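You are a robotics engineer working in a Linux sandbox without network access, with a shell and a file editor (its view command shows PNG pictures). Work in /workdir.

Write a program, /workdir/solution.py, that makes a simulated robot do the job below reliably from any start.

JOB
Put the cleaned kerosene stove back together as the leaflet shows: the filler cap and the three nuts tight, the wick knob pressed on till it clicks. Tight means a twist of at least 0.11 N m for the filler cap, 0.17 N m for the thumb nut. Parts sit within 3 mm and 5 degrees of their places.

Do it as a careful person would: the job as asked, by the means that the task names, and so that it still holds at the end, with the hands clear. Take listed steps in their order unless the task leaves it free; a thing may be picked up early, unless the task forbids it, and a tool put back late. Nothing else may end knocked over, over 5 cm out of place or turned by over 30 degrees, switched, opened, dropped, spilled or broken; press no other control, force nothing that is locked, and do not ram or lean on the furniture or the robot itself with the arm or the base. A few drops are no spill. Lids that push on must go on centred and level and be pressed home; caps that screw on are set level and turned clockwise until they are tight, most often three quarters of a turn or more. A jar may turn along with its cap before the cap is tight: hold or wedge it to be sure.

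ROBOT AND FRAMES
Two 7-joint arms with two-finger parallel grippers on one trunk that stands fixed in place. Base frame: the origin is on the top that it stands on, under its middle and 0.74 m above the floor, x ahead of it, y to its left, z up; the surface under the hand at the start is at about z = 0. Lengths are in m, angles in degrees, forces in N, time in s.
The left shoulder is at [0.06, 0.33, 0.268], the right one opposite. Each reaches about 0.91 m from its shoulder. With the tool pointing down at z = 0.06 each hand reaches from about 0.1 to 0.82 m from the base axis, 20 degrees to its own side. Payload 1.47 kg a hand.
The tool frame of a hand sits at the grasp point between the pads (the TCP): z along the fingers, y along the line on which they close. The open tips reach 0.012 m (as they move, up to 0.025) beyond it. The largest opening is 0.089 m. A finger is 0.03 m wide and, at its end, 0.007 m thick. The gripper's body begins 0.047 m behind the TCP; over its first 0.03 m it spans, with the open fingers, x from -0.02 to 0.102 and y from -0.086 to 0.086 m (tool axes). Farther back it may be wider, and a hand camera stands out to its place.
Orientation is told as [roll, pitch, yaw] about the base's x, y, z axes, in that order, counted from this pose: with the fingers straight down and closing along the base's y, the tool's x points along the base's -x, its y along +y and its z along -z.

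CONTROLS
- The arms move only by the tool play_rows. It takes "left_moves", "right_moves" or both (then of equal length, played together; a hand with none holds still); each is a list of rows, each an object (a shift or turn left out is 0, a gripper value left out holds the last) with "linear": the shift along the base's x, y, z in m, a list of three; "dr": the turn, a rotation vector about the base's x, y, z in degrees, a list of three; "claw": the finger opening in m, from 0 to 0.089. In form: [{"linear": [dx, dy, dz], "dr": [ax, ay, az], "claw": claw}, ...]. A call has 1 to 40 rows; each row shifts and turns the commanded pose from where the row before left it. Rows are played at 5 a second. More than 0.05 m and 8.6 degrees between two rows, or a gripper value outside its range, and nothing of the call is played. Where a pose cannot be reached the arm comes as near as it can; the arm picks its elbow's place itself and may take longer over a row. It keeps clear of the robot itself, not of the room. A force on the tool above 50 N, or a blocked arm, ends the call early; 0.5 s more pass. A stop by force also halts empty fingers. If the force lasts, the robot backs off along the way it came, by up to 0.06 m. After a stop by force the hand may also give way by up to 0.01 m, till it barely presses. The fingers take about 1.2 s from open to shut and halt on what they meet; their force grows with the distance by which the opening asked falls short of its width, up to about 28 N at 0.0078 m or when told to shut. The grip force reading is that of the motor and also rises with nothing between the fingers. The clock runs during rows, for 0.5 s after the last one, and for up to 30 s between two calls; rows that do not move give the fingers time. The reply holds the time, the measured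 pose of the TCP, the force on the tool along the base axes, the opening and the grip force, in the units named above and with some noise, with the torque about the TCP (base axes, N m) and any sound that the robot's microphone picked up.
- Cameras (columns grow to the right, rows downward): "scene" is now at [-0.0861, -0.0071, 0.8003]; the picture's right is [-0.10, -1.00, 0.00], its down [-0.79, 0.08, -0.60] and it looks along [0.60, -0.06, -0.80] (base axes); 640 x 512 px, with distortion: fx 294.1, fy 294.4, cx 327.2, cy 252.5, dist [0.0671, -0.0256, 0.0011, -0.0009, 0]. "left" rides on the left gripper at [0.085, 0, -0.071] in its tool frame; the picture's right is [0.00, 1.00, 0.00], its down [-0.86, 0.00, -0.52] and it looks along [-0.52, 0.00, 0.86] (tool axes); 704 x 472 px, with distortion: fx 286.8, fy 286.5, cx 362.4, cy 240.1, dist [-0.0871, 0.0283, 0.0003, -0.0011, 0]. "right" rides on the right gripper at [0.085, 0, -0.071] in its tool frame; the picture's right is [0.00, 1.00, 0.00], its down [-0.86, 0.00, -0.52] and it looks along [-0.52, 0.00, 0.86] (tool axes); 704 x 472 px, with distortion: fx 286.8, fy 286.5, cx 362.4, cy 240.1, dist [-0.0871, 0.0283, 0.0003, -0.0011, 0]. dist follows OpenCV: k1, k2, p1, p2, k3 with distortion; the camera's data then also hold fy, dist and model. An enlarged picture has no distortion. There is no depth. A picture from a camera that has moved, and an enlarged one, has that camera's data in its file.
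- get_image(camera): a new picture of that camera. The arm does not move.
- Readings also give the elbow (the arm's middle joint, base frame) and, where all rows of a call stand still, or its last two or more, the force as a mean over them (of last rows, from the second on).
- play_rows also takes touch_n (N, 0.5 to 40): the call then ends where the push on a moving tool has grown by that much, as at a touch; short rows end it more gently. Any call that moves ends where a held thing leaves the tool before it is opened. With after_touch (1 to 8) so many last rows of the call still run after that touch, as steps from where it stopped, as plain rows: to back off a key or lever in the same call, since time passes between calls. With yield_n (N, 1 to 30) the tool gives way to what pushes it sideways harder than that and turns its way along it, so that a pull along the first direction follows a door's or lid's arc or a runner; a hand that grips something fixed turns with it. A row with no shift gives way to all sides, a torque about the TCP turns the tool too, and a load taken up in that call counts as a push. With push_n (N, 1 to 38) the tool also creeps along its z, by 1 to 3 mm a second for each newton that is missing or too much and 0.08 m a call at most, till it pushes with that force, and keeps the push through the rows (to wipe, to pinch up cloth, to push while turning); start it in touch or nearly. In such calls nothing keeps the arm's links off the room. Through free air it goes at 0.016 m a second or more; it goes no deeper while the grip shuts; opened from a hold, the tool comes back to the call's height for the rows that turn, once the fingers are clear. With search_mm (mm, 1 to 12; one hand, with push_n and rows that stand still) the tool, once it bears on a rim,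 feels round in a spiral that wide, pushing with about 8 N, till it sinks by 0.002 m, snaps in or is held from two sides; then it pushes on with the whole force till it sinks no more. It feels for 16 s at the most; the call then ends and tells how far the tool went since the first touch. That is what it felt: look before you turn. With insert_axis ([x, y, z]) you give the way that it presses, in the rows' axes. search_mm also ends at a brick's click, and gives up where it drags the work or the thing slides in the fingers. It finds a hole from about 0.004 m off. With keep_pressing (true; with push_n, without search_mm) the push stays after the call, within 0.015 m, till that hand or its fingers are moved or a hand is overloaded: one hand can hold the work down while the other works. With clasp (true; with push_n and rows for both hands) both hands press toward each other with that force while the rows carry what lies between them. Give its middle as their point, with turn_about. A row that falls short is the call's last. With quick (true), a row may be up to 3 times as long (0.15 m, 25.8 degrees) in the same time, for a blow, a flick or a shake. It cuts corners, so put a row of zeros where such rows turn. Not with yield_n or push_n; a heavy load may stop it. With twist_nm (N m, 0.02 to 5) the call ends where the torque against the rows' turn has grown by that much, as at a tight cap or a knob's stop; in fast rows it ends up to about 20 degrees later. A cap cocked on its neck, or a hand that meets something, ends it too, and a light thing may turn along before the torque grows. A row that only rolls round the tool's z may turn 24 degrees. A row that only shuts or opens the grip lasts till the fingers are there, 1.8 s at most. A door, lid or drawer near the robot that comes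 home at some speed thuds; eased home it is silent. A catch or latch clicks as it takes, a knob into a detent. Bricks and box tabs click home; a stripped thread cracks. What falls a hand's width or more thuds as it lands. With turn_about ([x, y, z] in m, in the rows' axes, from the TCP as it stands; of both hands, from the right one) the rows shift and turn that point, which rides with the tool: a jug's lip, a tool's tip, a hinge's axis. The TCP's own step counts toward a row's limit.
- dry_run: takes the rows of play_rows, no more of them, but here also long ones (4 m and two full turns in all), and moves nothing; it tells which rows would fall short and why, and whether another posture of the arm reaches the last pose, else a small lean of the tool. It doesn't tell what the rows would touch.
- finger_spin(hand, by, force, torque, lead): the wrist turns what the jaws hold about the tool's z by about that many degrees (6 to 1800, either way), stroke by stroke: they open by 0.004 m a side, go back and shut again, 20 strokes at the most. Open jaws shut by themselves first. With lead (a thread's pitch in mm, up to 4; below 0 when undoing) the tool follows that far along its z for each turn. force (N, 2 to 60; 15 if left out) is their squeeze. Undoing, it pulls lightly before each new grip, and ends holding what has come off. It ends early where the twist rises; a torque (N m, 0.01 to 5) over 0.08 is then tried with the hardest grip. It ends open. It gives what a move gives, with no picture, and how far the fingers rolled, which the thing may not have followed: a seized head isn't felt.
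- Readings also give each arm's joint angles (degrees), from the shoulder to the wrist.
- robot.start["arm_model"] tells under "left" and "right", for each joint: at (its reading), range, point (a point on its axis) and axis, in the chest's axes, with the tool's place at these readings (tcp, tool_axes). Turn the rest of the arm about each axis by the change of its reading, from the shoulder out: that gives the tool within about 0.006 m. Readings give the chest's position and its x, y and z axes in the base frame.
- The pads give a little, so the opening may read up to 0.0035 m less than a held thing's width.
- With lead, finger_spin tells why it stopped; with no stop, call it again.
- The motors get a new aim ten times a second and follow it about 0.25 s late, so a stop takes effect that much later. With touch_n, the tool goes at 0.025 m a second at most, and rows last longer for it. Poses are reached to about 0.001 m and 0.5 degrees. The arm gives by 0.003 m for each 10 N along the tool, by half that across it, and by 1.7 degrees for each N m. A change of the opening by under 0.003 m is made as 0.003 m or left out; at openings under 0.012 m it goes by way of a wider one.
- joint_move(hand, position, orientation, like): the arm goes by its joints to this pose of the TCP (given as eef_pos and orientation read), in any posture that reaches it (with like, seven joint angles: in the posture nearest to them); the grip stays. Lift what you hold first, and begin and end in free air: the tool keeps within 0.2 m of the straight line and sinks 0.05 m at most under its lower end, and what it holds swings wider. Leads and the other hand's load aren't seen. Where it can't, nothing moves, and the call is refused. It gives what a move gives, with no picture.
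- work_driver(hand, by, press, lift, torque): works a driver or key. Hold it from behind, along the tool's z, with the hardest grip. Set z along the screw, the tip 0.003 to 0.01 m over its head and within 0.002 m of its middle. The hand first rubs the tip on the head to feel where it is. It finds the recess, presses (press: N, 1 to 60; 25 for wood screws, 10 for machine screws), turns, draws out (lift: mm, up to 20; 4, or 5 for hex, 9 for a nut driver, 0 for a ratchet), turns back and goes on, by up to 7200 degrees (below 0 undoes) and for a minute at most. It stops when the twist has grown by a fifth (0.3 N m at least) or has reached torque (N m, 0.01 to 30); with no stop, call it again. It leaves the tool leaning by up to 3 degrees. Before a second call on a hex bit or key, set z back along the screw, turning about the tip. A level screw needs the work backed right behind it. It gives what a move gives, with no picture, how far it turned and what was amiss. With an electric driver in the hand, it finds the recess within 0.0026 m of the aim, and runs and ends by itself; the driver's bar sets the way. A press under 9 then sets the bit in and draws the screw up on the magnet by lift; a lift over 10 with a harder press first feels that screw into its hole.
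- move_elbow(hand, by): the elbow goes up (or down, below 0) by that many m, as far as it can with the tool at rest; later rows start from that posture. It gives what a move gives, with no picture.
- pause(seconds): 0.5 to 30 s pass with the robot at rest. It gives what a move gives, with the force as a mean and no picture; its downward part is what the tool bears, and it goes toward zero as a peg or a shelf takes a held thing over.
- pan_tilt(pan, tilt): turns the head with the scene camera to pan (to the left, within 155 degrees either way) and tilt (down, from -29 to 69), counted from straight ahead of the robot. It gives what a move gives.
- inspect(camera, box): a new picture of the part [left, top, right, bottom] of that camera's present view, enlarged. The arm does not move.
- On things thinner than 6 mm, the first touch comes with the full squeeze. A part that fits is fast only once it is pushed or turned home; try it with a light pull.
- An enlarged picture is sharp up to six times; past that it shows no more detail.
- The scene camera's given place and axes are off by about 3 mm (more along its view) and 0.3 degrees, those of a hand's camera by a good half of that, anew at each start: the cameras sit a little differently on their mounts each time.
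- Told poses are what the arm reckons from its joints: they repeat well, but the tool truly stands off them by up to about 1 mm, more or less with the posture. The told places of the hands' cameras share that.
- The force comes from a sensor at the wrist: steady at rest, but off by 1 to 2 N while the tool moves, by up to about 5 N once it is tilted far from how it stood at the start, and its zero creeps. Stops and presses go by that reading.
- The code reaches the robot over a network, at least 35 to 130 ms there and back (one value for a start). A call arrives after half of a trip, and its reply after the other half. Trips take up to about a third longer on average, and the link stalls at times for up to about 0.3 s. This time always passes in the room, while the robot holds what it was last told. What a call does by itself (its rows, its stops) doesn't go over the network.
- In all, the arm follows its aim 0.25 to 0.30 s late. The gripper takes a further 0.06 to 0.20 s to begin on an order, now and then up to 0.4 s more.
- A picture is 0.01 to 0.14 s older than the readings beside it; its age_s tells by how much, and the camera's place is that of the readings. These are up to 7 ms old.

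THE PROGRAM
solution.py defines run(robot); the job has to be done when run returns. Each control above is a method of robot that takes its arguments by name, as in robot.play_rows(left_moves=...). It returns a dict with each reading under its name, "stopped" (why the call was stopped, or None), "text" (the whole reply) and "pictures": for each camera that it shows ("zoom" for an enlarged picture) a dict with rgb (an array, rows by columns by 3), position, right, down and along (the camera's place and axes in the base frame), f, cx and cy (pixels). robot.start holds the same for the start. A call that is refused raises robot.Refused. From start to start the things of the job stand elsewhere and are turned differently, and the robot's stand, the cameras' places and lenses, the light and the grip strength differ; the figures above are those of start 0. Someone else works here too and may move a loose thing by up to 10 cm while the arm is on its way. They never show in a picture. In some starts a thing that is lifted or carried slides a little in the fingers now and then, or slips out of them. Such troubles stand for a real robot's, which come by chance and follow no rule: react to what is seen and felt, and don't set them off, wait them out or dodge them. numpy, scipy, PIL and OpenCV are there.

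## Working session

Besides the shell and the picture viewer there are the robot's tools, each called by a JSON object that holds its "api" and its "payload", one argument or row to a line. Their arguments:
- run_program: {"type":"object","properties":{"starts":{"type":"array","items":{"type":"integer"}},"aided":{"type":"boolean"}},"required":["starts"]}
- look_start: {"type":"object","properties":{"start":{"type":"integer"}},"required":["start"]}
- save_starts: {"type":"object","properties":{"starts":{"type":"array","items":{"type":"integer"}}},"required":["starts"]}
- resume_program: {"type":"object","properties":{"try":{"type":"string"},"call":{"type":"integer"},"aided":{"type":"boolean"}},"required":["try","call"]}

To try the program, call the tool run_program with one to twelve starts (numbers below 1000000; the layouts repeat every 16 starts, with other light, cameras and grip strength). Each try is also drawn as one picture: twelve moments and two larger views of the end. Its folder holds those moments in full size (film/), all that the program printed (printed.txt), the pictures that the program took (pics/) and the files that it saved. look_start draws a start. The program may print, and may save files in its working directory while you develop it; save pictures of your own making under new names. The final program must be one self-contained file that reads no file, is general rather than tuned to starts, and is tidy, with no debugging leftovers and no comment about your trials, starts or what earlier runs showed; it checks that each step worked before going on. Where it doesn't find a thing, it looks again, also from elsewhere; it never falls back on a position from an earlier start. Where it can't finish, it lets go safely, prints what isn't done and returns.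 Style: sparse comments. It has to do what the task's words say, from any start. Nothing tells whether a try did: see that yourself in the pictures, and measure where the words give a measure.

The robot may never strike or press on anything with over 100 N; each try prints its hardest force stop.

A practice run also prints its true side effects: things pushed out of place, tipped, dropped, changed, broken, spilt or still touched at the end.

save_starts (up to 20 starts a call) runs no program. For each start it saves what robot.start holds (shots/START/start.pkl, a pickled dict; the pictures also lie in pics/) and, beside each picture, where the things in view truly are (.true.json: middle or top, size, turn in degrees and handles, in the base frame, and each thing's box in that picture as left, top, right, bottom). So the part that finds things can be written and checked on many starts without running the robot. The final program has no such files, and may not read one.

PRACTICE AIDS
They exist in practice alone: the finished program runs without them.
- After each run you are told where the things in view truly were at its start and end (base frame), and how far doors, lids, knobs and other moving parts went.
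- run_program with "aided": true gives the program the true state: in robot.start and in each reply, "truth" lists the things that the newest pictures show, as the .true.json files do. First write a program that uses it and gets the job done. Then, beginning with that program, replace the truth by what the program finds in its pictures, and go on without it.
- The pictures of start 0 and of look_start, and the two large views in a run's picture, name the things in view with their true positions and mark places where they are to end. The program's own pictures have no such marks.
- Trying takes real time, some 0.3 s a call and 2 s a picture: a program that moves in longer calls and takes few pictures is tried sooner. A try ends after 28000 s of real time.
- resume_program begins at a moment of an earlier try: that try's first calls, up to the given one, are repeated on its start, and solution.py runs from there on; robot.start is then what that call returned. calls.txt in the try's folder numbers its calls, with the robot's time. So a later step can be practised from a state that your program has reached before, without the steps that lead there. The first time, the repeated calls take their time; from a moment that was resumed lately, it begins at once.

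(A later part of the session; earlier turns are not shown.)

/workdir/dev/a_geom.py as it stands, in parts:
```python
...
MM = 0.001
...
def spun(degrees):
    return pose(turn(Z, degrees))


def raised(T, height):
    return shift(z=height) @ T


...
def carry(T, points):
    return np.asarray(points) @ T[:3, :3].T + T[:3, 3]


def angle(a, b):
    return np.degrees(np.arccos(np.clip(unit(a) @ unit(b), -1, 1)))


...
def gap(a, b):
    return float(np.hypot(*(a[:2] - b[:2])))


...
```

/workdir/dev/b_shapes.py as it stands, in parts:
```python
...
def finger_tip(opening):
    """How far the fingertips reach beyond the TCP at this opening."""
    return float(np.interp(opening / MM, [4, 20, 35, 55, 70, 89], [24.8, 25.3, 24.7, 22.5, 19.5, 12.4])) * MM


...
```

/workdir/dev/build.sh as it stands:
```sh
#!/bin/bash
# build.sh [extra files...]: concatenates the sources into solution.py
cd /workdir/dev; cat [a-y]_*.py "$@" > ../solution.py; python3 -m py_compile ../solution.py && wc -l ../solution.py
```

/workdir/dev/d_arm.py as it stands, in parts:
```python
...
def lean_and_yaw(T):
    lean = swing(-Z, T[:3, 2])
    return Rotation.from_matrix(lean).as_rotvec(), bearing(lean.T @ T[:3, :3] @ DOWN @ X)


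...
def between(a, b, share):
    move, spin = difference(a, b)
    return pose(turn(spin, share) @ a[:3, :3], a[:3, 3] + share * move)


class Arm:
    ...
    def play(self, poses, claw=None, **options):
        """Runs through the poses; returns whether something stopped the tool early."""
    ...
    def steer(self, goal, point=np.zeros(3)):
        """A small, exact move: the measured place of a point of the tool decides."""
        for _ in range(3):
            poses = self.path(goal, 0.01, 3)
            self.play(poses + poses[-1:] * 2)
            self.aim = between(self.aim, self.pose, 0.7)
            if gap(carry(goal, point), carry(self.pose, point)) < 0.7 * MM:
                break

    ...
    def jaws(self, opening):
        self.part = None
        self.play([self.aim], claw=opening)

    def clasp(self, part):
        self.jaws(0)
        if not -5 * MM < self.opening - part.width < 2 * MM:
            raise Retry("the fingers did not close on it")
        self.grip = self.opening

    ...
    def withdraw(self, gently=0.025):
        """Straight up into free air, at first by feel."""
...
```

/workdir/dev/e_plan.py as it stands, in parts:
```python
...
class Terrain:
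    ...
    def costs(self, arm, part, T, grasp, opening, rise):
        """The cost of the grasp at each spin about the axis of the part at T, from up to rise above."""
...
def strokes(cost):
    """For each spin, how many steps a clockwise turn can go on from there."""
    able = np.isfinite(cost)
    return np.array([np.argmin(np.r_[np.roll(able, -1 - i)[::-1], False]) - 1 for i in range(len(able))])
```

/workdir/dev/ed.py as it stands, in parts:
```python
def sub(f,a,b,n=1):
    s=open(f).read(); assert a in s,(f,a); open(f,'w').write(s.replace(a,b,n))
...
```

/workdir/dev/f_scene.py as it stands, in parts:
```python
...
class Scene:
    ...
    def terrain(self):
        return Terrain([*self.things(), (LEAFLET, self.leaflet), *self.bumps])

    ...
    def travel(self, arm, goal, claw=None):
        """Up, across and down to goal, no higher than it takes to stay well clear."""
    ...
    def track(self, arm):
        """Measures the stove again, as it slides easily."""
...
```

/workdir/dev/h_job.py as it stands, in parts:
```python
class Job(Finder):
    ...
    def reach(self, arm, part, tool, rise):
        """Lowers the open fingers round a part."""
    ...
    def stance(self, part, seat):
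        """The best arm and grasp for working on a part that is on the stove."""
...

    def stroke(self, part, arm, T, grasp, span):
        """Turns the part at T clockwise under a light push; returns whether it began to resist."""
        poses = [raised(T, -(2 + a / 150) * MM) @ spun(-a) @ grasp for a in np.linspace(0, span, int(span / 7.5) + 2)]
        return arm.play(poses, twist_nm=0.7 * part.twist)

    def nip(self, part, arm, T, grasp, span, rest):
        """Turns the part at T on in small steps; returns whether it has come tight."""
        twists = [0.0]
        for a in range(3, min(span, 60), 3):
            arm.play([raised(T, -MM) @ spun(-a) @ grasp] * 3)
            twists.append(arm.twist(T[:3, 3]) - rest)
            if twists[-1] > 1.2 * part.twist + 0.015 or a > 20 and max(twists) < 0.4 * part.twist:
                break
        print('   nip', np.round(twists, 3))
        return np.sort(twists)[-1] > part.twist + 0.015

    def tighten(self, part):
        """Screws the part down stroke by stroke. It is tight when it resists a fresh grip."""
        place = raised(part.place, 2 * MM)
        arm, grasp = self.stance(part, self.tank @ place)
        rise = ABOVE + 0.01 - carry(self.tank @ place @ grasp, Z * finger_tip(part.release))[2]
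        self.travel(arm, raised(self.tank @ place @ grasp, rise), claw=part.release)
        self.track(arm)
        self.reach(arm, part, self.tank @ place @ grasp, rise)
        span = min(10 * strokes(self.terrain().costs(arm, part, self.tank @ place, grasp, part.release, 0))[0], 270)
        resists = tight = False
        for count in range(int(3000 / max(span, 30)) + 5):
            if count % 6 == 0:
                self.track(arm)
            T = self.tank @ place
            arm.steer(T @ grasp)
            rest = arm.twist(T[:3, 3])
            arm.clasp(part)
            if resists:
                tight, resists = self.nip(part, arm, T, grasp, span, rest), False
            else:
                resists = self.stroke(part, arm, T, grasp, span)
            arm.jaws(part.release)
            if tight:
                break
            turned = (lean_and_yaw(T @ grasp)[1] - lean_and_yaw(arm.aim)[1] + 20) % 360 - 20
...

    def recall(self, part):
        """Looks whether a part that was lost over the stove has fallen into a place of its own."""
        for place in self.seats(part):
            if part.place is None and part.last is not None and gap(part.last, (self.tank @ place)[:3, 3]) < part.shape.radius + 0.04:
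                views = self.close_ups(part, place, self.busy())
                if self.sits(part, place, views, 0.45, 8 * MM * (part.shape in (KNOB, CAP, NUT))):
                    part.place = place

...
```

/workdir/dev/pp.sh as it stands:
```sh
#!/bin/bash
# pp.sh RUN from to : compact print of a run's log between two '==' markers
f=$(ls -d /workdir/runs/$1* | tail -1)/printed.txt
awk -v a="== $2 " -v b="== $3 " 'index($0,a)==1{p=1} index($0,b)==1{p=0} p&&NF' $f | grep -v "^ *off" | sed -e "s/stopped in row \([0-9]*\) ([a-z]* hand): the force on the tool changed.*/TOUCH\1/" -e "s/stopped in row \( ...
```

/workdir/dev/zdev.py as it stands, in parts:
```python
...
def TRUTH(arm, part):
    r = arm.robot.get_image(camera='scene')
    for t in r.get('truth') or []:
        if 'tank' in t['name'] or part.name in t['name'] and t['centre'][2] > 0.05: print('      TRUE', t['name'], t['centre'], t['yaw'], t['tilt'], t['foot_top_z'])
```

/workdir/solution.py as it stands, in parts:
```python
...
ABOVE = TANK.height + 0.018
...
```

```bash
cd /workdir/dev; ./pp.sh 019_start36 13 14 | grep -E "twist_nm|crack|heard" | cut -c1-125 | head -24; grep -h "twist_nm" /workdir/runs/019_start36/printed.txt | grep stopped | head -2 | cut -c1-400; ./pp.sh 019_start36 12 13 | grep -B14 "nip \[ 0. 0.11" | cut -c1-130
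```

```text
 #864 l n14 {'twist_nm': 0.119} [421.7 84.2 213.4] [0.3 0.6 121.2] F [-1.7 1.1 3.8] Tz0.02 w 0.0239 
 #879 l n24 {'twist_nm': 0.119} [420.9 84.4 208.1] [-0.2 0.3 20.3] F [0.8 -3.7 0.6] Tz0.01 w 0.0236 
 #886 l n24 {'twist_nm': 0.119} [421.3 84.2 209.1] [-0.1 0.2 173.5] F [0.1 -0.1 0.1] Tz-0.01 w 0.0249 TWIST5
 #902 l n24 {'twist_nm': 0.119} [421.2 84.5 207.9] [0.0 0.0 20.4] F [-1.6 -3.0 1.4] Tz0.02 w 0.0249 
 #907 l n24 {'twist_nm': 0.119} [421.7 84.1 209.7] [0.0 0.2 142.9] F [-0.3 -0.2 0.2] Tz-0.01 w 0.0249 TWIST9
 #925 l n24 {'twist_nm': 0.119} [421.3 84.4 208.7] [0.1 0.3 171.7] F [0.2 0.0 -0.4] Tz-0.03 w 0.0249 TWIST5
 #941 l n24 {'twist_nm': 0.119} [421.0 84.5 208.3] [-0.3 -0.2 20.3] F [1.9 -4.3 -0.2] Tz0.01 w 0.0249 
 #946 l n24 {'twist_nm': 0.119} [421.0 84.6 209.1] [-0.2 0.2 64.3] F [-0.1 -0.1 0.1] Tz-0.02 w 0.0239 TWIST19
 #962 l n24 {'twist_nm': 0.119} [421.4 84.5 208.5] [0.0 0.4 148.0] F [0.4 -0.3 0.0] Tz-0.02 w 0.0239 TWIST9
 #981 l n24 {'twist_nm': 0.119} [421.1 84.9 208.5] [0.2 0.5 151.3] F [0.3 0.1 -0.2] Tz-0.02 w 0.0243 TWIST7
 #997 l n24 {'twist_nm': 0.119} [420.9 84.6 208.3] [-0.2 0.3 20.2] F [-0.1 -2.5 2.8] Tz0.02 w 0.0249 
 #1002 l n24 {'twist_nm': 0.119} [420.9 84.6 208.7] [-0.2 -0.1 20.3] F [0.4 -3.0 0.1] Tz0.0 w 0.0243 
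 #1009 l n24 {'twist_nm': 0.119} [421.7 84.7 209.1] [0.1 0.1 20.2] F [-0.9 -0.4 2.9] Tz0.01 w 0.0239 
 #1016 l n24 {'twist_nm': 0.119} [420.8 84.6 209.3] [-0.1 0.3 20.4] F [0.1 -2.6 2.3] Tz0.01 w 0.0249 
 #1022 l n24 {'twist_nm': 0.119} [422.0 84.5 208.7] [0.0 0.3 169.4] F [0.4 0.2 -0.5] Tz0.0 w 0.0249 TWIST6
 #1038 l n24 {'twist_nm': 0.119} [420.6 84.8 208.6] [-0.4 -0.1 20.5] F [0.2 -2.7 2.0] Tz-0.01 w 0.0249 
 #1054 l n24 {'twist_nm': 0.119} [421.5 85.0 208.1] [-0.5 0.0 20.4] F [1.5 -3.6 -0.1] Tz0.0 w 0.0249 
 #1059 l n24 {'twist_nm': 0.119} [421.7 85.0 208.6] [-0.2 0.1 20.4] F [3.3 -1.8 0.1] Tz0.11 w 0.0249 
 #1064 l n24 {'twist_nm': 0.119} [421.8 85.2 207.7] [-0.2 -0.3 20.2] F [3.9 -3.9 0.1] Tz0.15 w 0.0249 
 #1069 l n24 {'twist_nm': 0.119} [421.5 84.8 207.7] [-0.1 0.0 20.1] F [2.9 -3.1 -0.7] Tz0.1 w 0.0249 
 #1074 l n24 {'twist_nm': 0.119} [421.7 85.0 207.2] [-0.2 0.1 20.6] F [3.0 -2.5 -0.7] Tz0.16 w 0.0249 
 #1079 l n24 {'twist_nm': 0.119} [421.5 85.0 209.4] [0.5 0.3 -176.6] F [-0.5 0.0 -0.7] Tz-0.02 w 0.0239 TWIST4
  #512 l n24 {'twist_nm': 0.119} [541.8, -11.2, 208.8] [-0.3, -0.2, 10.5] F [0.6, -0.6, 0.2] T [-0.03, 0.0, 0.01] w 0.0243 28.3 stopped in row 24 (left hand): the torque grew by the amount asked; the com stopped in row 24 (left hand): the torque grew by the amount asked; the commanded pose is now the measured one [4.7, 29.0, 39.3, 88.1, -19.1, 69.4, -122.4]
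  #546 l n24 {'twist_nm': 0.119} [539.2, -10.9, 209.4] [-0.3, -0.1, 146.9] F [-0.2, -1.0, 0.0] T [-0.01, 0.04, -0.02] w 0.0243 27.8 stopped in row 7 (left hand): the torque grew by the amount asked; the comm stopped in row 7 (left hand): the torque grew by the amount asked; the commanded pose is now the measured one [23.4, 24.4, 15.0, 88.6, -7.0, 68.0, 6.7]
 #814 l n3 [563.5 139.0 209.5] [-0.1 -0.3 -168.8] F [0.1 0.0 -0.3] Tz-0.01 w 0.034 
 #815 l n1 [563.4 139.2 209.5] [-0.1 -0.3 -168.8] F [-0.1 0.7 -0.3] Tz0.06 w 0.0249 
 #816 l n23 {'twist_nm': 0.119} [563.3 139.2 209.4] [-0.1 -0.3 -169.4] F [-0.2 0.4 0.0] Tz-0.26 w 0.0249 TWIST3
 #817 l n1 [563.3 139.2 209.4] [-0.1 -0.3 -169.3] F [0.1 -0.1 -0.4] Tz-0.01 w 0.0336 
 #818 l n2 [563.6 139.1 208.6] [0.0 0.2 -168.8] F [0.1 -0.2 -0.6] Tz-0.01 w 0.0336 
 #819 l n3 [563.5 139.1 208.7] [0.0 0.2 -168.8] F [0.1 0.0 -0.6] Tz0.0 w 0.0336 
 #820 l n1 [563.5 139.2 208.7] [0.0 0.2 -168.8] F [-0.3 0.8 -0.3] Tz0.0 w 0.0249 
 #821 l n3 [563.8 139.3 208.7] [0.0 0.3 -171.7] F [0.9 0.3 1.8] Tz0.11 w 0.0249 
 #822 l n3 [563.5 139.2 208.6] [-0.1 0.1 -174.8] F [-0.1 0.3 2.6] Tz0.05 w 0.0249 
 #823 l n3 [563.5 139.2 208.5] [-0.1 0.1 -177.8] F [0.2 0.0 2.3] Tz0.04 w 0.0243 
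 #824 l n3 [563.5 139.2 208.4] [-0.1 0.1 179.2] F [0.2 0.1 2.4] Tz0.0 w 0.0243 
 #825 l n3 [563.5 139.2 208.3] [0.0 0.1 176.0] F [-0.1 0.1 2.5] Tz0.09 w 0.0239 
 #826 l n3 [563.6 139.2 208.2] [0.0 0.1 173.4] F [0.0 0.1 2.3] Tz0.16 w 0.0239 
 #827 l n3 [563.6 139.2 208.1] [-0.1 0.1 170.5] F [0.1 0.3 2.5] Tz0.27 w 0.0239 
 nip [ 0. 0.11 0.05 0.04 -0. 0.09 0.16 0.27]
```

```bash
cd /workdir/dev; ./pp.sh 019_start36 13 14 | awk '/#1038/{p=1} p' | grep -v "fit " | cut -c1-130 | head -62; for k in 11 12; do ./pp.sh 019_start36 $k $((k+1)) | grep -E "twist_nm" | sed -e 's/.*\] \[[^ ]* [^ ]* \([^]]*\)\] F.*Tz\([^ ]*\) w [0-9.]* *\(.*\)/\1:\2\3/' | cut -c1-22| tr '\n' ' '; echo; done
```

```text
 #1038 l n24 {'twist_nm': 0.119} [420.6 84.8 208.6] [-0.4 -0.1 20.5] F [0.2 -2.7 2.0] Tz-0.01 w 0.0249 
 #1039 l n1 [420.7 84.7 208.5] [-0.3 0.0 20.6] F [0.2 0.4 -0.6] Tz-0.02 w 0.034 
 #1040 l n12 [422.2 87.8 206.2] [0.2 -0.3 -169.7] F [0.1 0.6 -0.7] Tz-0.01 w 0.034 
 tightened 21 170 False
 TRUE kerosene stove tank [0.508 0.071 0.094] 81.0 0 [0.0 0.187]
 TRUE thumb nut [0.54 -0.011 0.183] -109.0 0 [0.176 0.19]
 TRUE thumb nut [0.564 0.14 0.183] -150.0 0 [0.176 0.19]
 TRUE thumb nut [0.421 0.085 0.184] 0.0 0 [0.177 0.191]
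 #1042 l n3 {t18} [422.0 87.8 218.8] [0.3 -0.3 -169.9] F [0.1 0.4 -0.9] Tz0.0 w 0.034 
 #1043 l n3 [421.3 88.2 242.5] [0.2 -0.3 -170.0] F [0.3 0.4 -0.7] Tz-0.01 w 0.034 
thumb nut: it does not come tight
 #1044 l n3 [422.4 87.0 243.2] [0.3 0.2 -170.0] F [0.0 0.4 -0.7] Tz-0.01 w 0.034 
 #1046 l n4 [421.4 85.6 223.3] [-0.2 0.2 -169.5] F [0.1 0.3 -0.5] Tz0.0 w 0.034 
 #1047 l n4 {t4} [421.4 85.6 207.6] [-0.3 -0.2 -169.5] F [0.1 0.4 -0.5] Tz-0.01 w 0.034 
 #1048 l n2 [421.5 85.6 207.9] [-0.3 -0.2 -169.5] F [0.0 0.4 -0.6] Tz-0.01 w 0.034 
 #1050 l n3 [421.5 85.7 207.9] [-0.3 -0.2 -169.5] F [0.1 0.5 -0.6] Tz-0.01 w 0.034 
 #1051 l n3 [420.5 86.9 208.6] [0.2 -0.3 -170.0] F [0.1 0.5 -0.6] Tz-0.01 w 0.034 
 #1052 l n3 [420.5 85.7 208.6] [0.3 0.2 -169.5] F [0.2 0.5 -0.6] Tz-0.01 w 0.034 
 #1053 l n1 [420.8 84.5 208.8] [-0.1 0.3 -169.6] F [1.3 -2.8 -0.8] Tz-0.02 w 0.0249 
 #1054 l n24 {'twist_nm': 0.119} [421.5 85.0 208.1] [-0.5 0.0 20.4] F [1.5 -3.6 -0.1] Tz0.0 w 0.0249 
 #1055 l n1 [421.3 86.8 207.0] [-0.2 -0.1 20.4] F [0.3 0.4 -0.7] Tz0.0 w 0.0336 
 #1056 l n12 [421.3 86.7 209.5] [-0.2 -0.2 -169.7] F [0.1 0.5 -0.8] Tz-0.01 w 0.0336 
 #1057 l n3 [421.3 86.7 209.5] [-0.2 -0.2 -169.9] F [0.1 0.4 -0.8] Tz-0.01 w 0.0336 
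 #1058 l n1 [421.6 84.7 209.9] [0.0 -0.1 -170.0] F [1.9 -3.6 -0.8] Tz-0.01 w 0.0236 
 #1059 l n24 {'twist_nm': 0.119} [421.7 85.0 208.6] [-0.2 0.1 20.4] F [3.3 -1.8 0.1] Tz0.11 w 0.0249 
 #1060 l n1 [420.5 85.9 207.6] [-0.2 0.2 20.4] F [0.3 0.4 -0.8] Tz-0.01 w 0.0336 
 #1061 l n12 [420.7 86.1 210.2] [-0.2 0.1 -169.7] F [0.2 0.3 -0.8] Tz-0.01 w 0.0336 
 #1062 l n3 [420.7 85.9 210.3] [-0.2 0.1 -169.9] F [0.1 0.4 -0.7] Tz-0.02 w 0.0336 
 #1063 l n1 [421.0 84.7 210.4] [-0.1 0.2 -170.0] F [1.0 -2.3 -0.6] Tz0.0 w 0.0239 
 #1064 l n24 {'twist_nm': 0.119} [421.8 85.2 207.7] [-0.2 -0.3 20.2] F [3.9 -3.9 0.1] Tz0.15 w 0.0249 
 #1065 l n1 [421.8 85.2 207.6] [-0.2 -0.3 20.1] F [0.1 0.7 -0.6] Tz-0.01 w 0.034 
 #1066 l n12 [421.2 86.2 210.2] [0.1 0.1 -169.7] F [0.2 0.5 -0.9] Tz0.0 w 0.034 
 #1067 l n3 [420.8 86.5 210.2] [0.1 0.1 -169.8] F [0.1 0.6 -0.6] Tz-0.01 w 0.034 
 #1068 l n1 [420.8 84.9 210.4] [0.2 0.2 -170.0] F [1.3 -2.7 -0.6] Tz0.03 w 0.0239 
 #1069 l n24 {'twist_nm': 0.119} [421.5 84.8 207.7] [-0.1 0.0 20.1] F [2.9 -3.1 -0.7] Tz0.1 w 0.0249 
 #1070 l n1 [420.9 86.6 206.9] [0.0 0.1 20.3] F [0.1 0.5 -0.7] Tz-0.01 w 0.034 
 #1071 l n12 [421.3 86.3 210.8] [0.1 0.0 -169.7] F [0.2 0.6 -0.8] Tz-0.01 w 0.034 
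 #1072 l n3 [421.1 86.2 210.6] [0.1 0.0 -169.9] F [0.1 0.5 -0.7] Tz0.0 w 0.034 
 #1073 l n1 [421.5 85.0 210.3] [0.2 0.1 -170.0] F [0.8 -2.1 -0.8] Tz-0.07 w 0.0239 
 #1074 l n24 {'twist_nm': 0.119} [421.7 85.0 207.2] [-0.2 0.1 20.6] F [3.0 -2.5 -0.7] Tz0.16 w 0.0249 
 #1075 l n1 [420.9 86.3 206.7] [-0.2 0.1 20.6] F [0.1 0.5 -0.7] Tz-0.01 w 0.034 
 #1076 l n12 [421.2 86.4 209.5] [-0.1 0.0 -169.5] F [0.1 0.6 -0.7] Tz-0.01 w 0.034 
 #1077 l n3 [421.0 86.2 209.5] [-0.1 0.0 -169.7] F [0.1 0.5 -0.6] Tz-0.01 w 0.034 
 #1078 l n1 [421.0 84.8 209.7] [0.0 0.1 -169.8] F [0.9 -2.1 -0.6] Tz-0.01 w 0.0243 
 #1079 l n24 {'twist_nm': 0.119} [421.5 85.0 209.4] [0.5 0.3 -176.6] F [-0.5 0.0 -0.7] Tz-0.02 w 0.0239 TWIST4
 #1080 l n1 [422.7 85.2 209.6] [0.5 0.3 -176.6] F [0.1 0.5 -0.7] Tz-0.01 w 0.034 
 #1081 l n2 [421.1 86.4 209.1] [0.0 0.2 -169.8] F [0.1 0.4 -0.8] Tz-0.01 w 0.034 
 #1082 l n2 [421.0 86.3 208.9] [0.0 0.1 -169.9] F [0.1 0.5 -0.7] Tz-0.01 w 0.034 
 #1084 l n3 [421.0 86.3 208.9] [0.0 0.1 -169.9] F [0.1 0.4 -0.7] Tz-0.01 w 0.034 
 #1085 l n1 [421.2 84.8 209.1] [0.2 0.2 -169.5] F [1.9 -3.0 -0.7] Tz-0.01 w 0.0243 
 #1086 l n3 [421.7 84.9 209.1] [0.3 0.1 -172.4] F [1.1 -3.1 -0.1] Tz0.05 w 0.0239 
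 #1087 l n3 [422.4 85.0 209.3] [0.3 0.1 -175.1] F [3.5 -3.6 -0.8] Tz0.21 w 0.0236 
 nip [0. 0.059 0.22 ]
 #1088 l n1 [422.4 84.9 209.2] [0.4 0.0 -175.1] F [0.1 0.5 -0.7] Tz0.01 w 0.034 
 tightened 6 170 True
 TRUE kerosene stove tank [0.508 0.071 0.094] 81.0 0 [0.0 0.187]
 TRUE thumb nut [0.54 -0.011 0.183] -109.0 0 [0.176 0.19]
 TRUE thumb nut [0.564 0.14 0.183] -150.0 0 [0.176 0.19]
 TRUE thumb nut [0.421 0.085 0.183] 77.0 0 [0.176 0.19]
 #1090 l n3 {t18} [421.3 86.3 220.5] [-0.1 0.1 -175.6] F [0.2 0.4 -0.6] Tz0.0 w 0.034 
 #1091 l n3 [421.6 86.7 243.8] [-0.1 0.1 -175.6] F [0.2 0.5 -0.6] Tz-0.01 w 0.034 
 sits [-0.576 -1.512 0.203] 0.8 0.84 0.43
111.3:0.02 10.8:0.03 10.5:0.01TWIST24 11.1:0.02 10.9:0.02 10.6:0.02 146.9:-0.02TWIST7 10.5:0.03 10.8:0.02 10.9:0.01 11.0:0.02 178.2:-0.01TWIST3 10.7:0.03 -179.4:-0.02TWIST2 10.8:0.01 147.1:-0.03TWIST7 110.7:-0.18TWIST11 
131.2:0.02 31.3:0.01 30.9:0.02 -170.2:-0.02TWIST3 31.0:0.02 31.0:0.02 30.9:0.01 31.1:0.02 30.8:0.02 31.2:0.01 30.9:0.02 -169.4:-0.03TWIST3 31.1:0.02 31.2:0.01 31.2:0.01 -171.0:0.0TWIST3 31.5:0.1 -169.4:-0.26TWIST3 
```

```bash
cd /workdir/dev; ls -l --time-style=full-iso ../runs/019_start36 | awk '{print $7,$9}' | cut -c1-8,19-; ls -l --time-style=full-iso ../runs/019_start36/pics | awk '{print $7,$9}' | cut -c1-8,19- | sed -n '2p;10p;30p;60p;$p'
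python3 - <<'E'
from ed import *
between('h_job.py','    def stroke','    def recall','''    def stroke(self, part, arm, T, grasp, span):
        """Turns the part at T clockwise under a light push; returns whether a growing twist ended that."""
        poses = [raised(T, -(2 + a / 150) * MM) @ spun(-a) @ grasp for a in np.linspace(0, span, int(span / 7.5) + 2)]
        return arm.play(poses, twist_nm=part.twist + 0.03)

    def nip(self, part, arm, T, grasp, span, rest):
        """Turns the part at T on in small steps till it is well tight; returns the highest twist."""
        turned = twist = most = 0.0
        seen = []
        while turned < min(span, 50 if most > 0.05 else 15) and most < 1.25 * part.twist + 0.025:
            turned += 1.5 if twist > 0.04 else 3
            arm.play([raised(T, -MM) @ spun(-turned) @ grasp] * 3)
            twist = arm.twist(T[:3, 3]) - rest
            most = max(most, twist)
            seen.append(twist)
        print('   nip', np.round(seen, 2))
        return most

    def tighten(self, part):
        """Screws the part down stroke by stroke; returns whether it came tight under a fresh grip."""
        place = raised(part.place, 1.5 * MM)
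        arm, grasp = self.stance(part, self.tank @ place)
        rise = ABOVE + 0.01 - carry(self.tank @ place @ grasp, Z * finger_tip(part.release))[2]
        self.travel(arm, raised(self.tank @ place @ grasp, rise), claw=part.release)
        self.track(arm)
        self.reach(arm, part, self.tank @ place @ grasp, rise)
        span = np.clip(10 * strokes(self.terrain().costs(arm, part, self.tank @ place, grasp, part.release, 0))[0], 20, 270)
        resists, tight, total = False, False, 0
        for count in range(70):
            if count % 6 == 0:
                self.track(arm)
            T = self.tank @ place
            arm.steer(T @ grasp)
            rest = arm.twist(T[:3, 3])
            arm.clasp(part)
            if resists:
                twist = self.nip(part, arm, T, grasp, span, rest)
                resists, tight = twist > 0.06, twist > part.twist + 0.035
            else:
                resists = self.stroke(part, arm, T, grasp, span) or arm.twist(T[:3, 3]) - rest > 0.06
            arm.jaws(part.release)
            turned = (lean_and_yaw(T @ grasp)[1] - lean_and_yaw(arm.aim)[1] + 20) % 360 - 20
            total += turned
            if tight or total > 3000:
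                break
            step = 16 if angle(arm.aim[:3, 2], -Z) < 1 else 8
            arm.play([T @ spun(-a) @ grasp for a in np.linspace(turned, 0, int(abs(turned) / step) + 2)])
        print('   tightened', count, span, round(total), tight)
        TRUTH(arm, part)
        arm.withdraw(0.012)
        return tight

''')
sub('d_arm.py','''            if gap(carry(goal, point), carry(self.pose, point)) < 0.7 * MM:
''','''            if np.linalg.norm((carry(goal, point) - carry(self.pose, point)) * [1, 1, 0.6]) < 0.8 * MM:
''')
E
python3 steps.py 0 14; ./build.sh zdev.py zrun.py zsteps.py
```

```text
 
00:00:00 calls.txt
00:57:44 film
00:00:00 film.png
00:57:07 log.pkl
00:57:03 pics
00:57:07 printed.txt
00:04:43 solution.py
00:19:40 state_11.pkl
00:31:02 state_12.pkl
00:40:42 state_13.pkl
00:57:03 state_14.pkl
00:00:00 1026_zoom.json
00:00:00 1111_zoom.json
00:00:00 502_zoom.json
00:00:00 712_zoom.json
00:00:00 981_zoom.png
1650 ../solution.py
```

```bash
cd /workdir/dev; sed -n '40,150p' h_job.py; python3 -m pyflakes ../solution.py 2>&1 | head
```

```text
        yield [spot for spot in spots if self.plan(part, spot, seats)]
        yield [spot @ spun(a) @ pose(turn(Y, 90), Z * part.shape.radius) for spot in spots for a in (140, 180, 220)]

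    def pick(self, part):
        if part.doubtful:
            self.study(part)
        plan = next(filter(None, (self.plan(part, part.at, goals) for goals in self.destinations(part))), None)
        if plan is None:
            part.lose(part.at[:3, 3])
            self.bumps = []
            raise Retry("no hand can take it where it lies")
        arm, part.at, grasp = plan
        self.stand_by(arm.other)
        top = TANK.height if self.on_stove(part.at) else carry(part.at, part.shape.points)[:, 2].max()
        rise = top + 0.03 - carry(part.at @ grasp, Z * finger_tip(part.opening))[2]
        self.travel(arm, raised(part.at @ grasp, rise), claw=part.opening)
        self.confirm(part, arm)
        self.reach(arm, part, part.at @ grasp, rise)
        arm.clasp(part)
        grasp = inv(part.at) @ arm.pose
        arm.part, arm.grasp = part, grasp @ shift(y=carry(inv(grasp), part.hold)[1])
        arm.free, part.at = arm.aim[2, 3] + self.lift(part, part.at), None
        arm.withdraw(0.035 if part.shape is POST else 0.012)

    def reach(self, arm, part, tool, rise):
        """Lowers the open fingers round a part."""
        arm.free, rise = arm.aim[2, 3], min(rise - 0.02, 2 * part.shape.size)
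        arm.steer(raised(tool, rise))
        if arm.feel(-rise, 4, 0.004):
            arm.step(MM * Z)
            if arm.pose[2, 3] - tool[2, 3] > 0.5 * part.depth + 3 * MM:
                self.bumps.append((fingertips(arm.opening), arm.pose))
                raise Retry("the fingers met something beside it")

    def deliver(self, part, arm):
        terrain = self.terrain()
        options = (self.placing(terrain, arm, part, goals, arm.grasp)[1] for goals in self.destinations(part))
        goal = next((T for T in options if T is not None), None)
        if goal is None:
            raise GiveUp(f"there is no room to set the {part.name} down")
        self.travel(arm, raised(goal, self.lift(part, goal)) @ arm.grasp)
        if self.on_stove(goal):
            self.mount(part, arm, inv(self.tank) @ goal)
        else:
            self.set_down(part, arm, goal)

    def set_down(self, part, arm, goal):
        arm.free, rest = arm.aim[2, 3] + 0.02, arm.settle()
        arm.feel((goal @ arm.grasp)[2, 3] - arm.aim[2, 3] - 0.01, 3, 0.003)
        arm.unload(rest)
        part.at, part.doubtful = arm.pose @ inv(arm.grasp), True
        arm.jaws(part.opening)
        arm.withdraw()

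    def mount(self, part, arm, place):
        """Puts the held part in its place, which is given in the tank's frame."""
        arm.free, arm.heard = arm.aim[2, 3], ""
        self.hover(part, arm, place, ABOVE)
        if part.entry + 0.04 < ABOVE:
            if arm.feel(part.entry + 0.015 - ABOVE):
                raise Retry("it met something over its place")
            self.hover(part, arm, place, part.entry + 0.015)
        rest, tool = arm.settle(), self.tank @ place @ arm.grasp
        self.enter(part, arm, tool)
        short = self.lower(part, arm, tool, rest)
        print('   short', short * 1e3)
        if part.shape is NUT:
            room = strokes(self.terrain().costs(arm, part, arm.aim @ inv(arm.grasp), arm.grasp, part.release, 0))[0]
            self.stroke(part, arm, arm.aim @ inv(arm.grasp), arm.grasp, min(10 * room, 90))
        arm.unload(rest)
        part.place, part.clicked = place, "snap" in arm.heard
        arm.jaws(part.release)
        arm.free = arm.aim[2, 3] + ABOVE - carry(arm.aim, Z * finger_tip(part.release))[2]
        arm.withdraw()

    def hover(self, part, arm, place, height):
        """Brings the held part over its place, by sight."""
        for _ in range(4):
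            self.sight(arm, carry(self.tank @ place, Z * (part.entry - part.seat)))
            tool = raised(self.tank @ place, height - part.seat) @ arm.grasp
            move, spin = difference(arm.pose, tool)
            arm.play(arm.path(tool, 0.01, 3))
            if np.linalg.norm(move[:2]) < 2.5 * MM and np.linalg.norm(spin) < 2:
                break

    def enter(self, part, arm, tool):
        """Dabs the held part on what guides it until it goes on."""
        entry = raised(tool, part.entry - part.seat)
        arm.steer(raised(entry, 3 * MM), inv(arm.grasp)[:3, 3])
        for seek in (lambda: arm.feel(-9 * MM, 4, 0.0015), lambda: arm.push(6, search_mm=4)):
            seek()
            arm.settle()
            print('   entered', (entry[2, 3] - arm.pose[2, 3]) * 1e3, (carry(arm.pose, inv(arm.grasp)[:3, 3]) - carry(tool, inv(arm.grasp)[:3, 3])) * 1e3)
            if arm.pose[2, 3] < entry[2, 3] - 2.5 * MM:
                return
        raise Retry("it would not go on")

    def lower(self, part, arm, tool, rest):
        """Slides the held part down toward its seat, easing off side loads; returns how far short it stayed."""
        stuck = 0
        while stuck < (1 if part.twist or part.shape is KNOB else 3):
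            load, height = arm.settle() - rest, arm.pose[2, 3] - tool[2, 3]
            print('   load', load, 'height', height * 1e3)
            if np.linalg.norm(load[:2]) > 1.2:
                arm.step(np.clip(load * [1, 1, 0] * 0.25, -1, 1) * MM)
            touched = arm.feel(-min(height + 3 * MM, 0.035), 3 + stuck, 0.004 if height > 0.03 else 0.002)
            if touched and arm.pose[2, 3] - tool[2, 3] < 1.5 * MM or height < -3 * MM:
                break
            stuck = stuck + 1 if height - (arm.pose[2, 3] - tool[2, 3]) < 1 * MM else 0
        return arm.pose[2, 3] - tool[2, 3]
python3.13: No module named pyflakes
```

{"api": "run_program", "payload": {
  "starts": [64,65,66,69,70,71,72,74,76,77,78,79],
  "aided": true
}}

```text
start 64: the program ran to its end; ended at 2010 s after 1146 calls; force stops 0; side effects: none; picture: runs/020_start64/film.png
truly, at the start (base frame, m): kerosene stove tank middle [0.447, 0.013, 0.094], turned 91.0 degrees; wick ring middle [0.516, -0.175, 0.029], turned -52.0 degrees; wick guide middle [0.517, -0.306, 0.027], turned -169.0 degrees; inner flame tube middle [0.656, -0.465, 0.021], turned 67.0 degrees; outer flame tube middle [0.368, -0.262, 0.042], turned -98.0 degrees; stove chimney middle [0.416, -0.467, 0.06], turned 104.0 degrees; stove top plate middle [0.468, 0.287, 0.035], turned 94.0 degrees; spacer post middle [0.596, -0.376, 0.064], turned 90.0 degrees; spacer post middle [0.596, -0.306, 0.064], turned 90.0 degrees; spacer post middle [0.596, -0.236, 0.064], turned 90.0 degrees; filler cap middle [0.607, 0.151, 0.013], turned 114.0 degrees; wick knob middle [0.632, 0.397, 0.017], turned 152.0 degrees; thumb nut middle [0.651, 0.254, 0.011], turned -132.0 degrees; thumb nut middle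 [0.562, 0.436, 0.009], turned 122.0 degrees; thumb nut middle [0.62, 0.2, 0.015], turned 91.0 degrees; stove leaflet middle [0.187, -0.044, 0.133], turned 85.0 degrees
truly, at the end (base frame, m): kerosene stove tank middle [0.447, 0.013, 0.094], turned 91.0 degrees; wick ring middle [0.448, 0.013, 0.083], turned 37.0 degrees; wick guide middle [0.447, 0.014, 0.079], turned 128.0 degrees; inner flame tube middle [0.447, 0.013, 0.135], turned 56.0 degrees; outer flame tube middle [0.448, 0.012, 0.132], turned -37.0 degrees; stove chimney middle [0.447, 0.013, 0.113], turned -114.0 degrees; stove top plate middle [0.448, 0.013, 0.189], turned 91.0 degrees; spacer post middle [0.359, 0.011, 0.116], turned 142.0 degrees; spacer post middle [0.492, -0.063, 0.116], turned 54.0 degrees; spacer post middle [0.49, 0.09, 0.116], turned 64.0 degrees; filler cap middle [0.531, 0.015, 0.07], turned -155.0 degrees; wick knob middle [0.404, 0.085, 0.073], turned 84.0 degrees; thumb nut middle [0.49, 0.09, 0.183], turned -124.0 degrees; thumb nut middle [0.492, -0.062, 0.183], turned 179.0 degrees; thumb nut middle [0.359, 0.012, 0.183], turned 101.0 degrees; first stove board middle [0.481, -0.32, 0.019], turned 90.0 degrees
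, 0.1, -143.1] F [-0.5, 2.0, 0.1] T [0.1, 0.0, 0.14] w 0.024 27.9   
  #1135 l n3  [492.0, -62.9, 207.9] [-0.1, 0.1, -144.3] F [-0.3, -0.1, -0.3] T [-0.03, -0.03, 0.17] w 0.0237 27.7   
  #1136 l n3  [492.1, -62.8, 207.9] [0.0, 0.1, -145.7] F [1.0, -1.1, -0.3] T [-0.02, -0.07, 0.21] w 0.024 28.0   
  #1137 l n3  [492.1, -62.8, 207.9] [-0.1, 0.1, -147.2] F [-0.2, -0.1, 0.0] T [-0.07, -0.07, 0.26] w 0.024 27.7   
   nip [0.19 0.17 0.23 0.18 0.16 0.13 0.15 0.13 0.11 0.07 0.06 0.02 0.05 0.15 0.18 0.22 0.27]
  #1138 l n1  [492.1, -62.8, 207.9] [0.3, -0.2, -147.8] F [0.1, -0.4, -0.3] T [0.09, 0.0, -0.01] w 0.0339 0.1   
   tightened 1 230 30 True
      TRUE kerosene stove tank [0.447, 0.013, 0.094] 91.0 0 [0.0, 0.187]
      TRUE thumb nut [0.49, 0.09, 0.183] -124.0 0 [0.176, 0.19]
      TRUE thumb nut [0.492, -0.062, 0.183] 179.0 0 [0.176, 0.19]
      TRUE thumb nut [0.359, 0.012, 0.183] 101.0 0 [0.176, 0.19]
  #1140 l n3 {'touch_n': 18} [492.2, -63.9, 219.6] [0.3, -0.2, -147.8] F [0.3, 0.1, -0.5] T [0.01, 0.03, -0.02] w 0.0339 0.0   
  #1141 l n3  [491.7, -63.0, 244.1] [0.3, -0.2, -147.8] F [0.3, -0.4, -0.4] T [0.07, 0.02, -0.01] w 0.0339 0.0   
    fit NUT [1142, 1143] d [0.164 0.46  0.885] r [ 0.381  0.163 -0.   ] sway [ 0. -0.  0.] sup [0.92, 0.84]
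   sits [0.183 0.413 0.884] 0.4 0.88 0.52
REPORT thumb nut: [ 0 -1  0] t0/0
STATE 14 call 1144
  #1145 l n4  [491.9, -63.1, 330.2] [0.3, -0.2, -147.8] F [0.0, -0.7, -0.4] T [0.13, -0.03, -0.02] w 0.0339 0.0   
  #1146 l n15  [420.4, 480.2, 330.1] [-0.2, -34.8, -86.6] F [0.2, -0.4, -0.8] T [0.0, 0.01, -0.04] w 0.0885 0.2   
END []

start 65: the program ran to its end; ended at 1930 s after 1052 calls; force stops 0; side effects: none; picture: runs/020_start65/film.png
truly, at the start (base frame, m): kerosene stove tank middle [0.549, 0.04, 0.094], turned 98.0 degrees; wick ring middle [0.618, -0.389, 0.031], turned 67.0 degrees; wick guide middle [0.537, -0.14, 0.027], turned -60.0 degrees; inner flame tube middle [0.611, -0.265, 0.043], turned -33.0 degrees; outer flame tube middle [0.435, -0.198, 0.042], turned -113.0 degrees; stove chimney middle [0.413, -0.384, 0.058], turned -29.0 degrees; stove top plate middle [0.521, 0.447, 0.025], turned -178.0 degrees; spacer post middle [0.668, -0.328, 0.064], turned 86.0 degrees; spacer post middle [0.673, -0.258, 0.064], turned 86.0 degrees; spacer post middle [0.677, -0.188, 0.064], turned 86.0 degrees; filler cap middle [0.556, 0.213, 0.013], turned -146.0 degrees; wick knob middle [0.418, 0.27, 0.017], turned 99.0 degrees; thumb nut middle [0.685, 0.216, 0.011], turned -71.0 degrees; thumb nut middle [0.622, 0.259, 0.015], turned 8.0 degrees; thumb nut middle [0.698, 0.433, 0.01], turned 49.0 degrees; stove leaflet middle [0.202, 0.034, 0.133], turned 86.0 degrees
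truly, at the end (base frame, m): kerosene stove tank middle [0.549, 0.04, 0.094], turned 98.0 degrees; wick ring middle [0.549, 0.04, 0.083], turned 82.0 degrees; wick guide middle [0.549, 0.04, 0.079], turned -74.0 degrees; inner flame tube middle [0.549, 0.04, 0.135], turned 6.0 degrees; outer flame tube middle [0.549, 0.04, 0.132], turned -113.0 degrees; stove chimney middle [0.548, 0.04, 0.113], turned 28.0 degrees; stove top plate middle [0.549, 0.04, 0.189], turned 98.0 degrees; spacer post middle [0.462, 0.028, 0.116], turned 123.0 degrees; spacer post middle [0.603, -0.029, 0.116], turned 138.0 degrees; spacer post middle [0.582, 0.122, 0.116], turned 119.0 degrees; filler cap middle [0.632, 0.051, 0.07], turned -150.0 degrees; wick knob middle [0.498, 0.106, 0.073], turned 59.0 degrees; thumb nut middle [0.462, 0.028, 0.183], turned -24.0 degrees; thumb nut middle [0.582, 0.121, 0.183], turned 38.0 degrees; thumb nut middle [0.603, -0.03, 0.183], turned 68.0 degrees; second stove board middle [0.544, 0.357, 0.009], turned 88.0 degrees
.6] T [0.0, 0.03, 0.24] w 0.0239 28.4   
  #1041 l n3  [602.9, -29.6, 208.5] [0.0, -0.1, -146.5] F [0.3, -0.2, 3.4] T [-0.01, -0.08, 0.2] w 0.0239 28.1   
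      off [0.  0.4 1.4] [-0.1  0.1  0.8]
  #1042 l n3  [603.0, -29.6, 208.5] [0.0, 0.0, -148.2] F [0.3, -0.5, 3.4] T [0.07, -0.08, 0.21] w 0.0239 28.1   
  #1043 l n3  [603.0, -29.6, 208.4] [0.0, 0.0, -149.4] F [-0.6, 0.3, 3.8] T [-0.02, -0.03, 0.27] w 0.0239 27.6   
      off [0.1 0.4 1.3] [ 0.  -0.   0.9]
   nip [ 0.02 -0.01  0.13  0.15  0.18  0.21  0.17  0.18  0.24]
  #1044 l n1  [602.7, -29.7, 207.2] [0.0, 0.0, -149.9] F [-0.2, -0.1, 1.0] T [0.04, -0.01, 0.03] w 0.034 0.0   
   tightened 10 210 2097 True
      TRUE kerosene stove tank [0.549, 0.04, 0.094] 98.0 0 [0.0, 0.187]
      TRUE thumb nut [0.462, 0.028, 0.183] -24.0 0 [0.176, 0.19]
      TRUE thumb nut [0.582, 0.121, 0.183] 38.0 0 [0.176, 0.19]
      TRUE thumb nut [0.603, -0.03, 0.183] 68.0 0 [0.176, 0.19]
  #1046 l n3 {'touch_n': 18} [602.9, -29.9, 219.1] [0.0, 0.0, -149.9] F [-0.1, 0.0, 0.8] T [0.04, 0.0, 0.02] w 0.034 0.1   
  #1047 l n3  [602.7, -29.9, 244.0] [0.0, 0.0, -149.9] F [0.0, 0.2, 1.0] T [0.01, 0.01, 0.03] w 0.034 0.0   
    fit NUT [1048, 1049] d [-0.157 -0.629  0.425] r [0.834 0.867 0.008] sway [ 0. -0.  0.] sup [0.9, 0.63]
   sits [-0.051 -0.731  0.423] 1.2 0.76 0.42
REPORT thumb nut: [0 0 0] t0/0
STATE 14 call 1050
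  #1051 l n6  [575.2, -12.0, 330.5] [0.0, 0.0, -149.9] F [0.0, 0.1, 1.0] T [0.02, 0.02, 0.03] w 0.034 0.1   
  #1052 l n14  [420.0, 480.2, 330.0] [0.3, -35.1, -74.2] F [-0.1, -0.4, 1.8] T [0.24, 0.02, 0.04] w 0.0888 0.0   
END []

start 66: the program ran to its end; ended at 1701 s after 977 calls; force stops 0; side effects: none; picture: runs/020_start66/film.png
truly, at the start (base frame, m): kerosene stove tank middle [0.543, 0.068, 0.094], turned 90.0 degrees; wick ring middle [0.676, -0.407, 0.027], turned -121.0 degrees; wick guide middle [0.515, -0.256, 0.027], turned -64.0 degrees; inner flame tube middle [0.413, -0.235, 0.043], turned 60.0 degrees; outer flame tube middle [0.413, -0.126, 0.039], turned -85.0 degrees; stove chimney middle [0.44, -0.391, 0.06], turned 164.0 degrees; stove top plate middle [0.493, 0.329, 0.035], turned 8.0 degrees; spacer post middle [0.657, -0.317, 0.064], turned 93.0 degrees; spacer post middle [0.654, -0.247, 0.064], turned 93.0 degrees; spacer post middle [0.651, -0.177, 0.064], turned 93.0 degrees; filler cap middle [0.664, 0.228, 0.016], turned 88.0 degrees; wick knob middle [0.673, 0.453, 0.017], turned 88.0 degrees; thumb nut middle [0.654, 0.331, 0.015], turned -143.0 degrees; thumb nut middle [0.7, 0.355, 0.01], turned 93.0 degrees; thumb nut middle [0.673, 0.396, 0.015], turned 88.0 degrees; stove leaflet middle [0.241, 0.152, 0.133], turned 90.0 degrees
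truly, at the end (base frame, m): kerosene stove tank middle [0.543, 0.068, 0.094], turned 90.0 degrees; wick ring middle [0.544, 0.069, 0.083], turned -51.0 degrees; wick guide middle [0.544, 0.068, 0.079], turned -60.0 degrees; inner flame tube middle [0.544, 0.068, 0.135], turned 67.0 degrees; outer flame tube middle [0.544, 0.068, 0.132], turned 179.0 degrees; stove chimney middle [0.544, 0.068, 0.113], turned 93.0 degrees; stove top plate middle [0.544, 0.068, 0.189], turned 89.0 degrees; spacer post middle [0.455, 0.069, 0.116], turned 143.0 degrees; spacer post middle [0.587, -0.008, 0.116], turned 65.0 degrees; spacer post middle [0.588, 0.144, 0.116], turned 63.0 degrees; filler cap middle [0.627, 0.068, 0.07], turned 96.0 degrees; wick knob middle [0.502, 0.141, 0.073], turned 17.0 degrees; thumb nut middle [0.588, 0.144, 0.183], turned -123.0 degrees; thumb nut middle [0.455, 0.069, 0.183], turned 105.0 degrees; thumb nut middle [0.587, -0.008, 0.183], turned 87.0 degrees; second stove board middle [0.549, 0.345, 0.009], turned 88.0 degrees
1, 0.1, -145.9] F [1.0, 0.4, -0.1] T [-0.11, 0.12, 0.24] w 0.0234 28.0   
  #966 l n3  [457.0, 69.6, 207.5] [-0.1, 0.1, -147.3] F [0.7, 0.3, -0.2] T [-0.17, 0.08, 0.24] w 0.0241 27.6   
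  #967 l n3  [457.1, 69.7, 207.5] [-0.1, 0.1, -148.6] F [0.7, 0.3, 0.1] T [0.04, 0.08, 0.25] w 0.0241 27.8   
  #968 l n3  [456.9, 69.5, 207.5] [0.1, 0.2, -150.3] F [3.3, -0.9, -0.2] T [-0.06, 0.09, 0.31] w 0.0241 28.0   
   nip [ 0.22  0.14  0.13  0.18  0.15  0.12  0.15  0.13  0.11  0.07  0.06  0.05 -0.    0.12  0.17  0.17  0.18  0.24]
  #969 l n1  [456.3, 69.3, 207.3] [0.0, 0.2, -150.8] F [0.5, 0.6, -0.3] T [-0.08, 0.1, 0.08] w 0.0339 0.1   
   tightened 11 220 2259 True
      TRUE kerosene stove tank [0.543, 0.068, 0.094] 90.0 0 [0.0, 0.187]
      TRUE thumb nut [0.588, 0.144, 0.183] -123.0 0 [0.176, 0.19]
      TRUE thumb nut [0.455, 0.069, 0.183] 105.0 0 [0.176, 0.19]
      TRUE thumb nut [0.587, -0.008, 0.183] 87.0 0 [0.176, 0.19]
  #971 l n3 {'touch_n': 18} [456.3, 69.5, 219.8] [0.1, 0.3, -150.8] F [0.5, 0.7, -0.4] T [-0.1, 0.11, 0.07] w 0.0343 0.0   
  #972 l n3  [456.0, 69.5, 244.5] [0.1, 0.2, -150.8] F [0.5, 0.6, -0.3] T [-0.07, 0.1, 0.07] w 0.0339 0.0   
    fit NUT [973, 974] d [-0.76  -0.611 -0.067] r [ 0.291 -0.288  0.   ] sway [ 0. -0. -0.] sup [0.78, 0.74]
   sits [-0.795 -0.646 -0.067] 0.4 0.76 0.43
REPORT thumb nut: [1 0 0] t0/0
STATE 14 call 975
  #976 l n4  [456.4, 69.4, 329.8] [0.1, 0.3, -150.8] F [0.4, 0.6, -0.2] T [-0.08, 0.09, 0.07] w 0.0343 0.1   
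  #977 l n14  [420.3, 480.3, 329.8] [0.0, -35.2, -73.3] F [1.4, 1.4, 0.1] T [-0.17, 0.22, -0.09] w 0.0889 0.1   
END []

start 69: the program ran to its end; ended at 1634 s after 982 calls; force stops 0; side effects: none; picture: runs/020_start69/film.png
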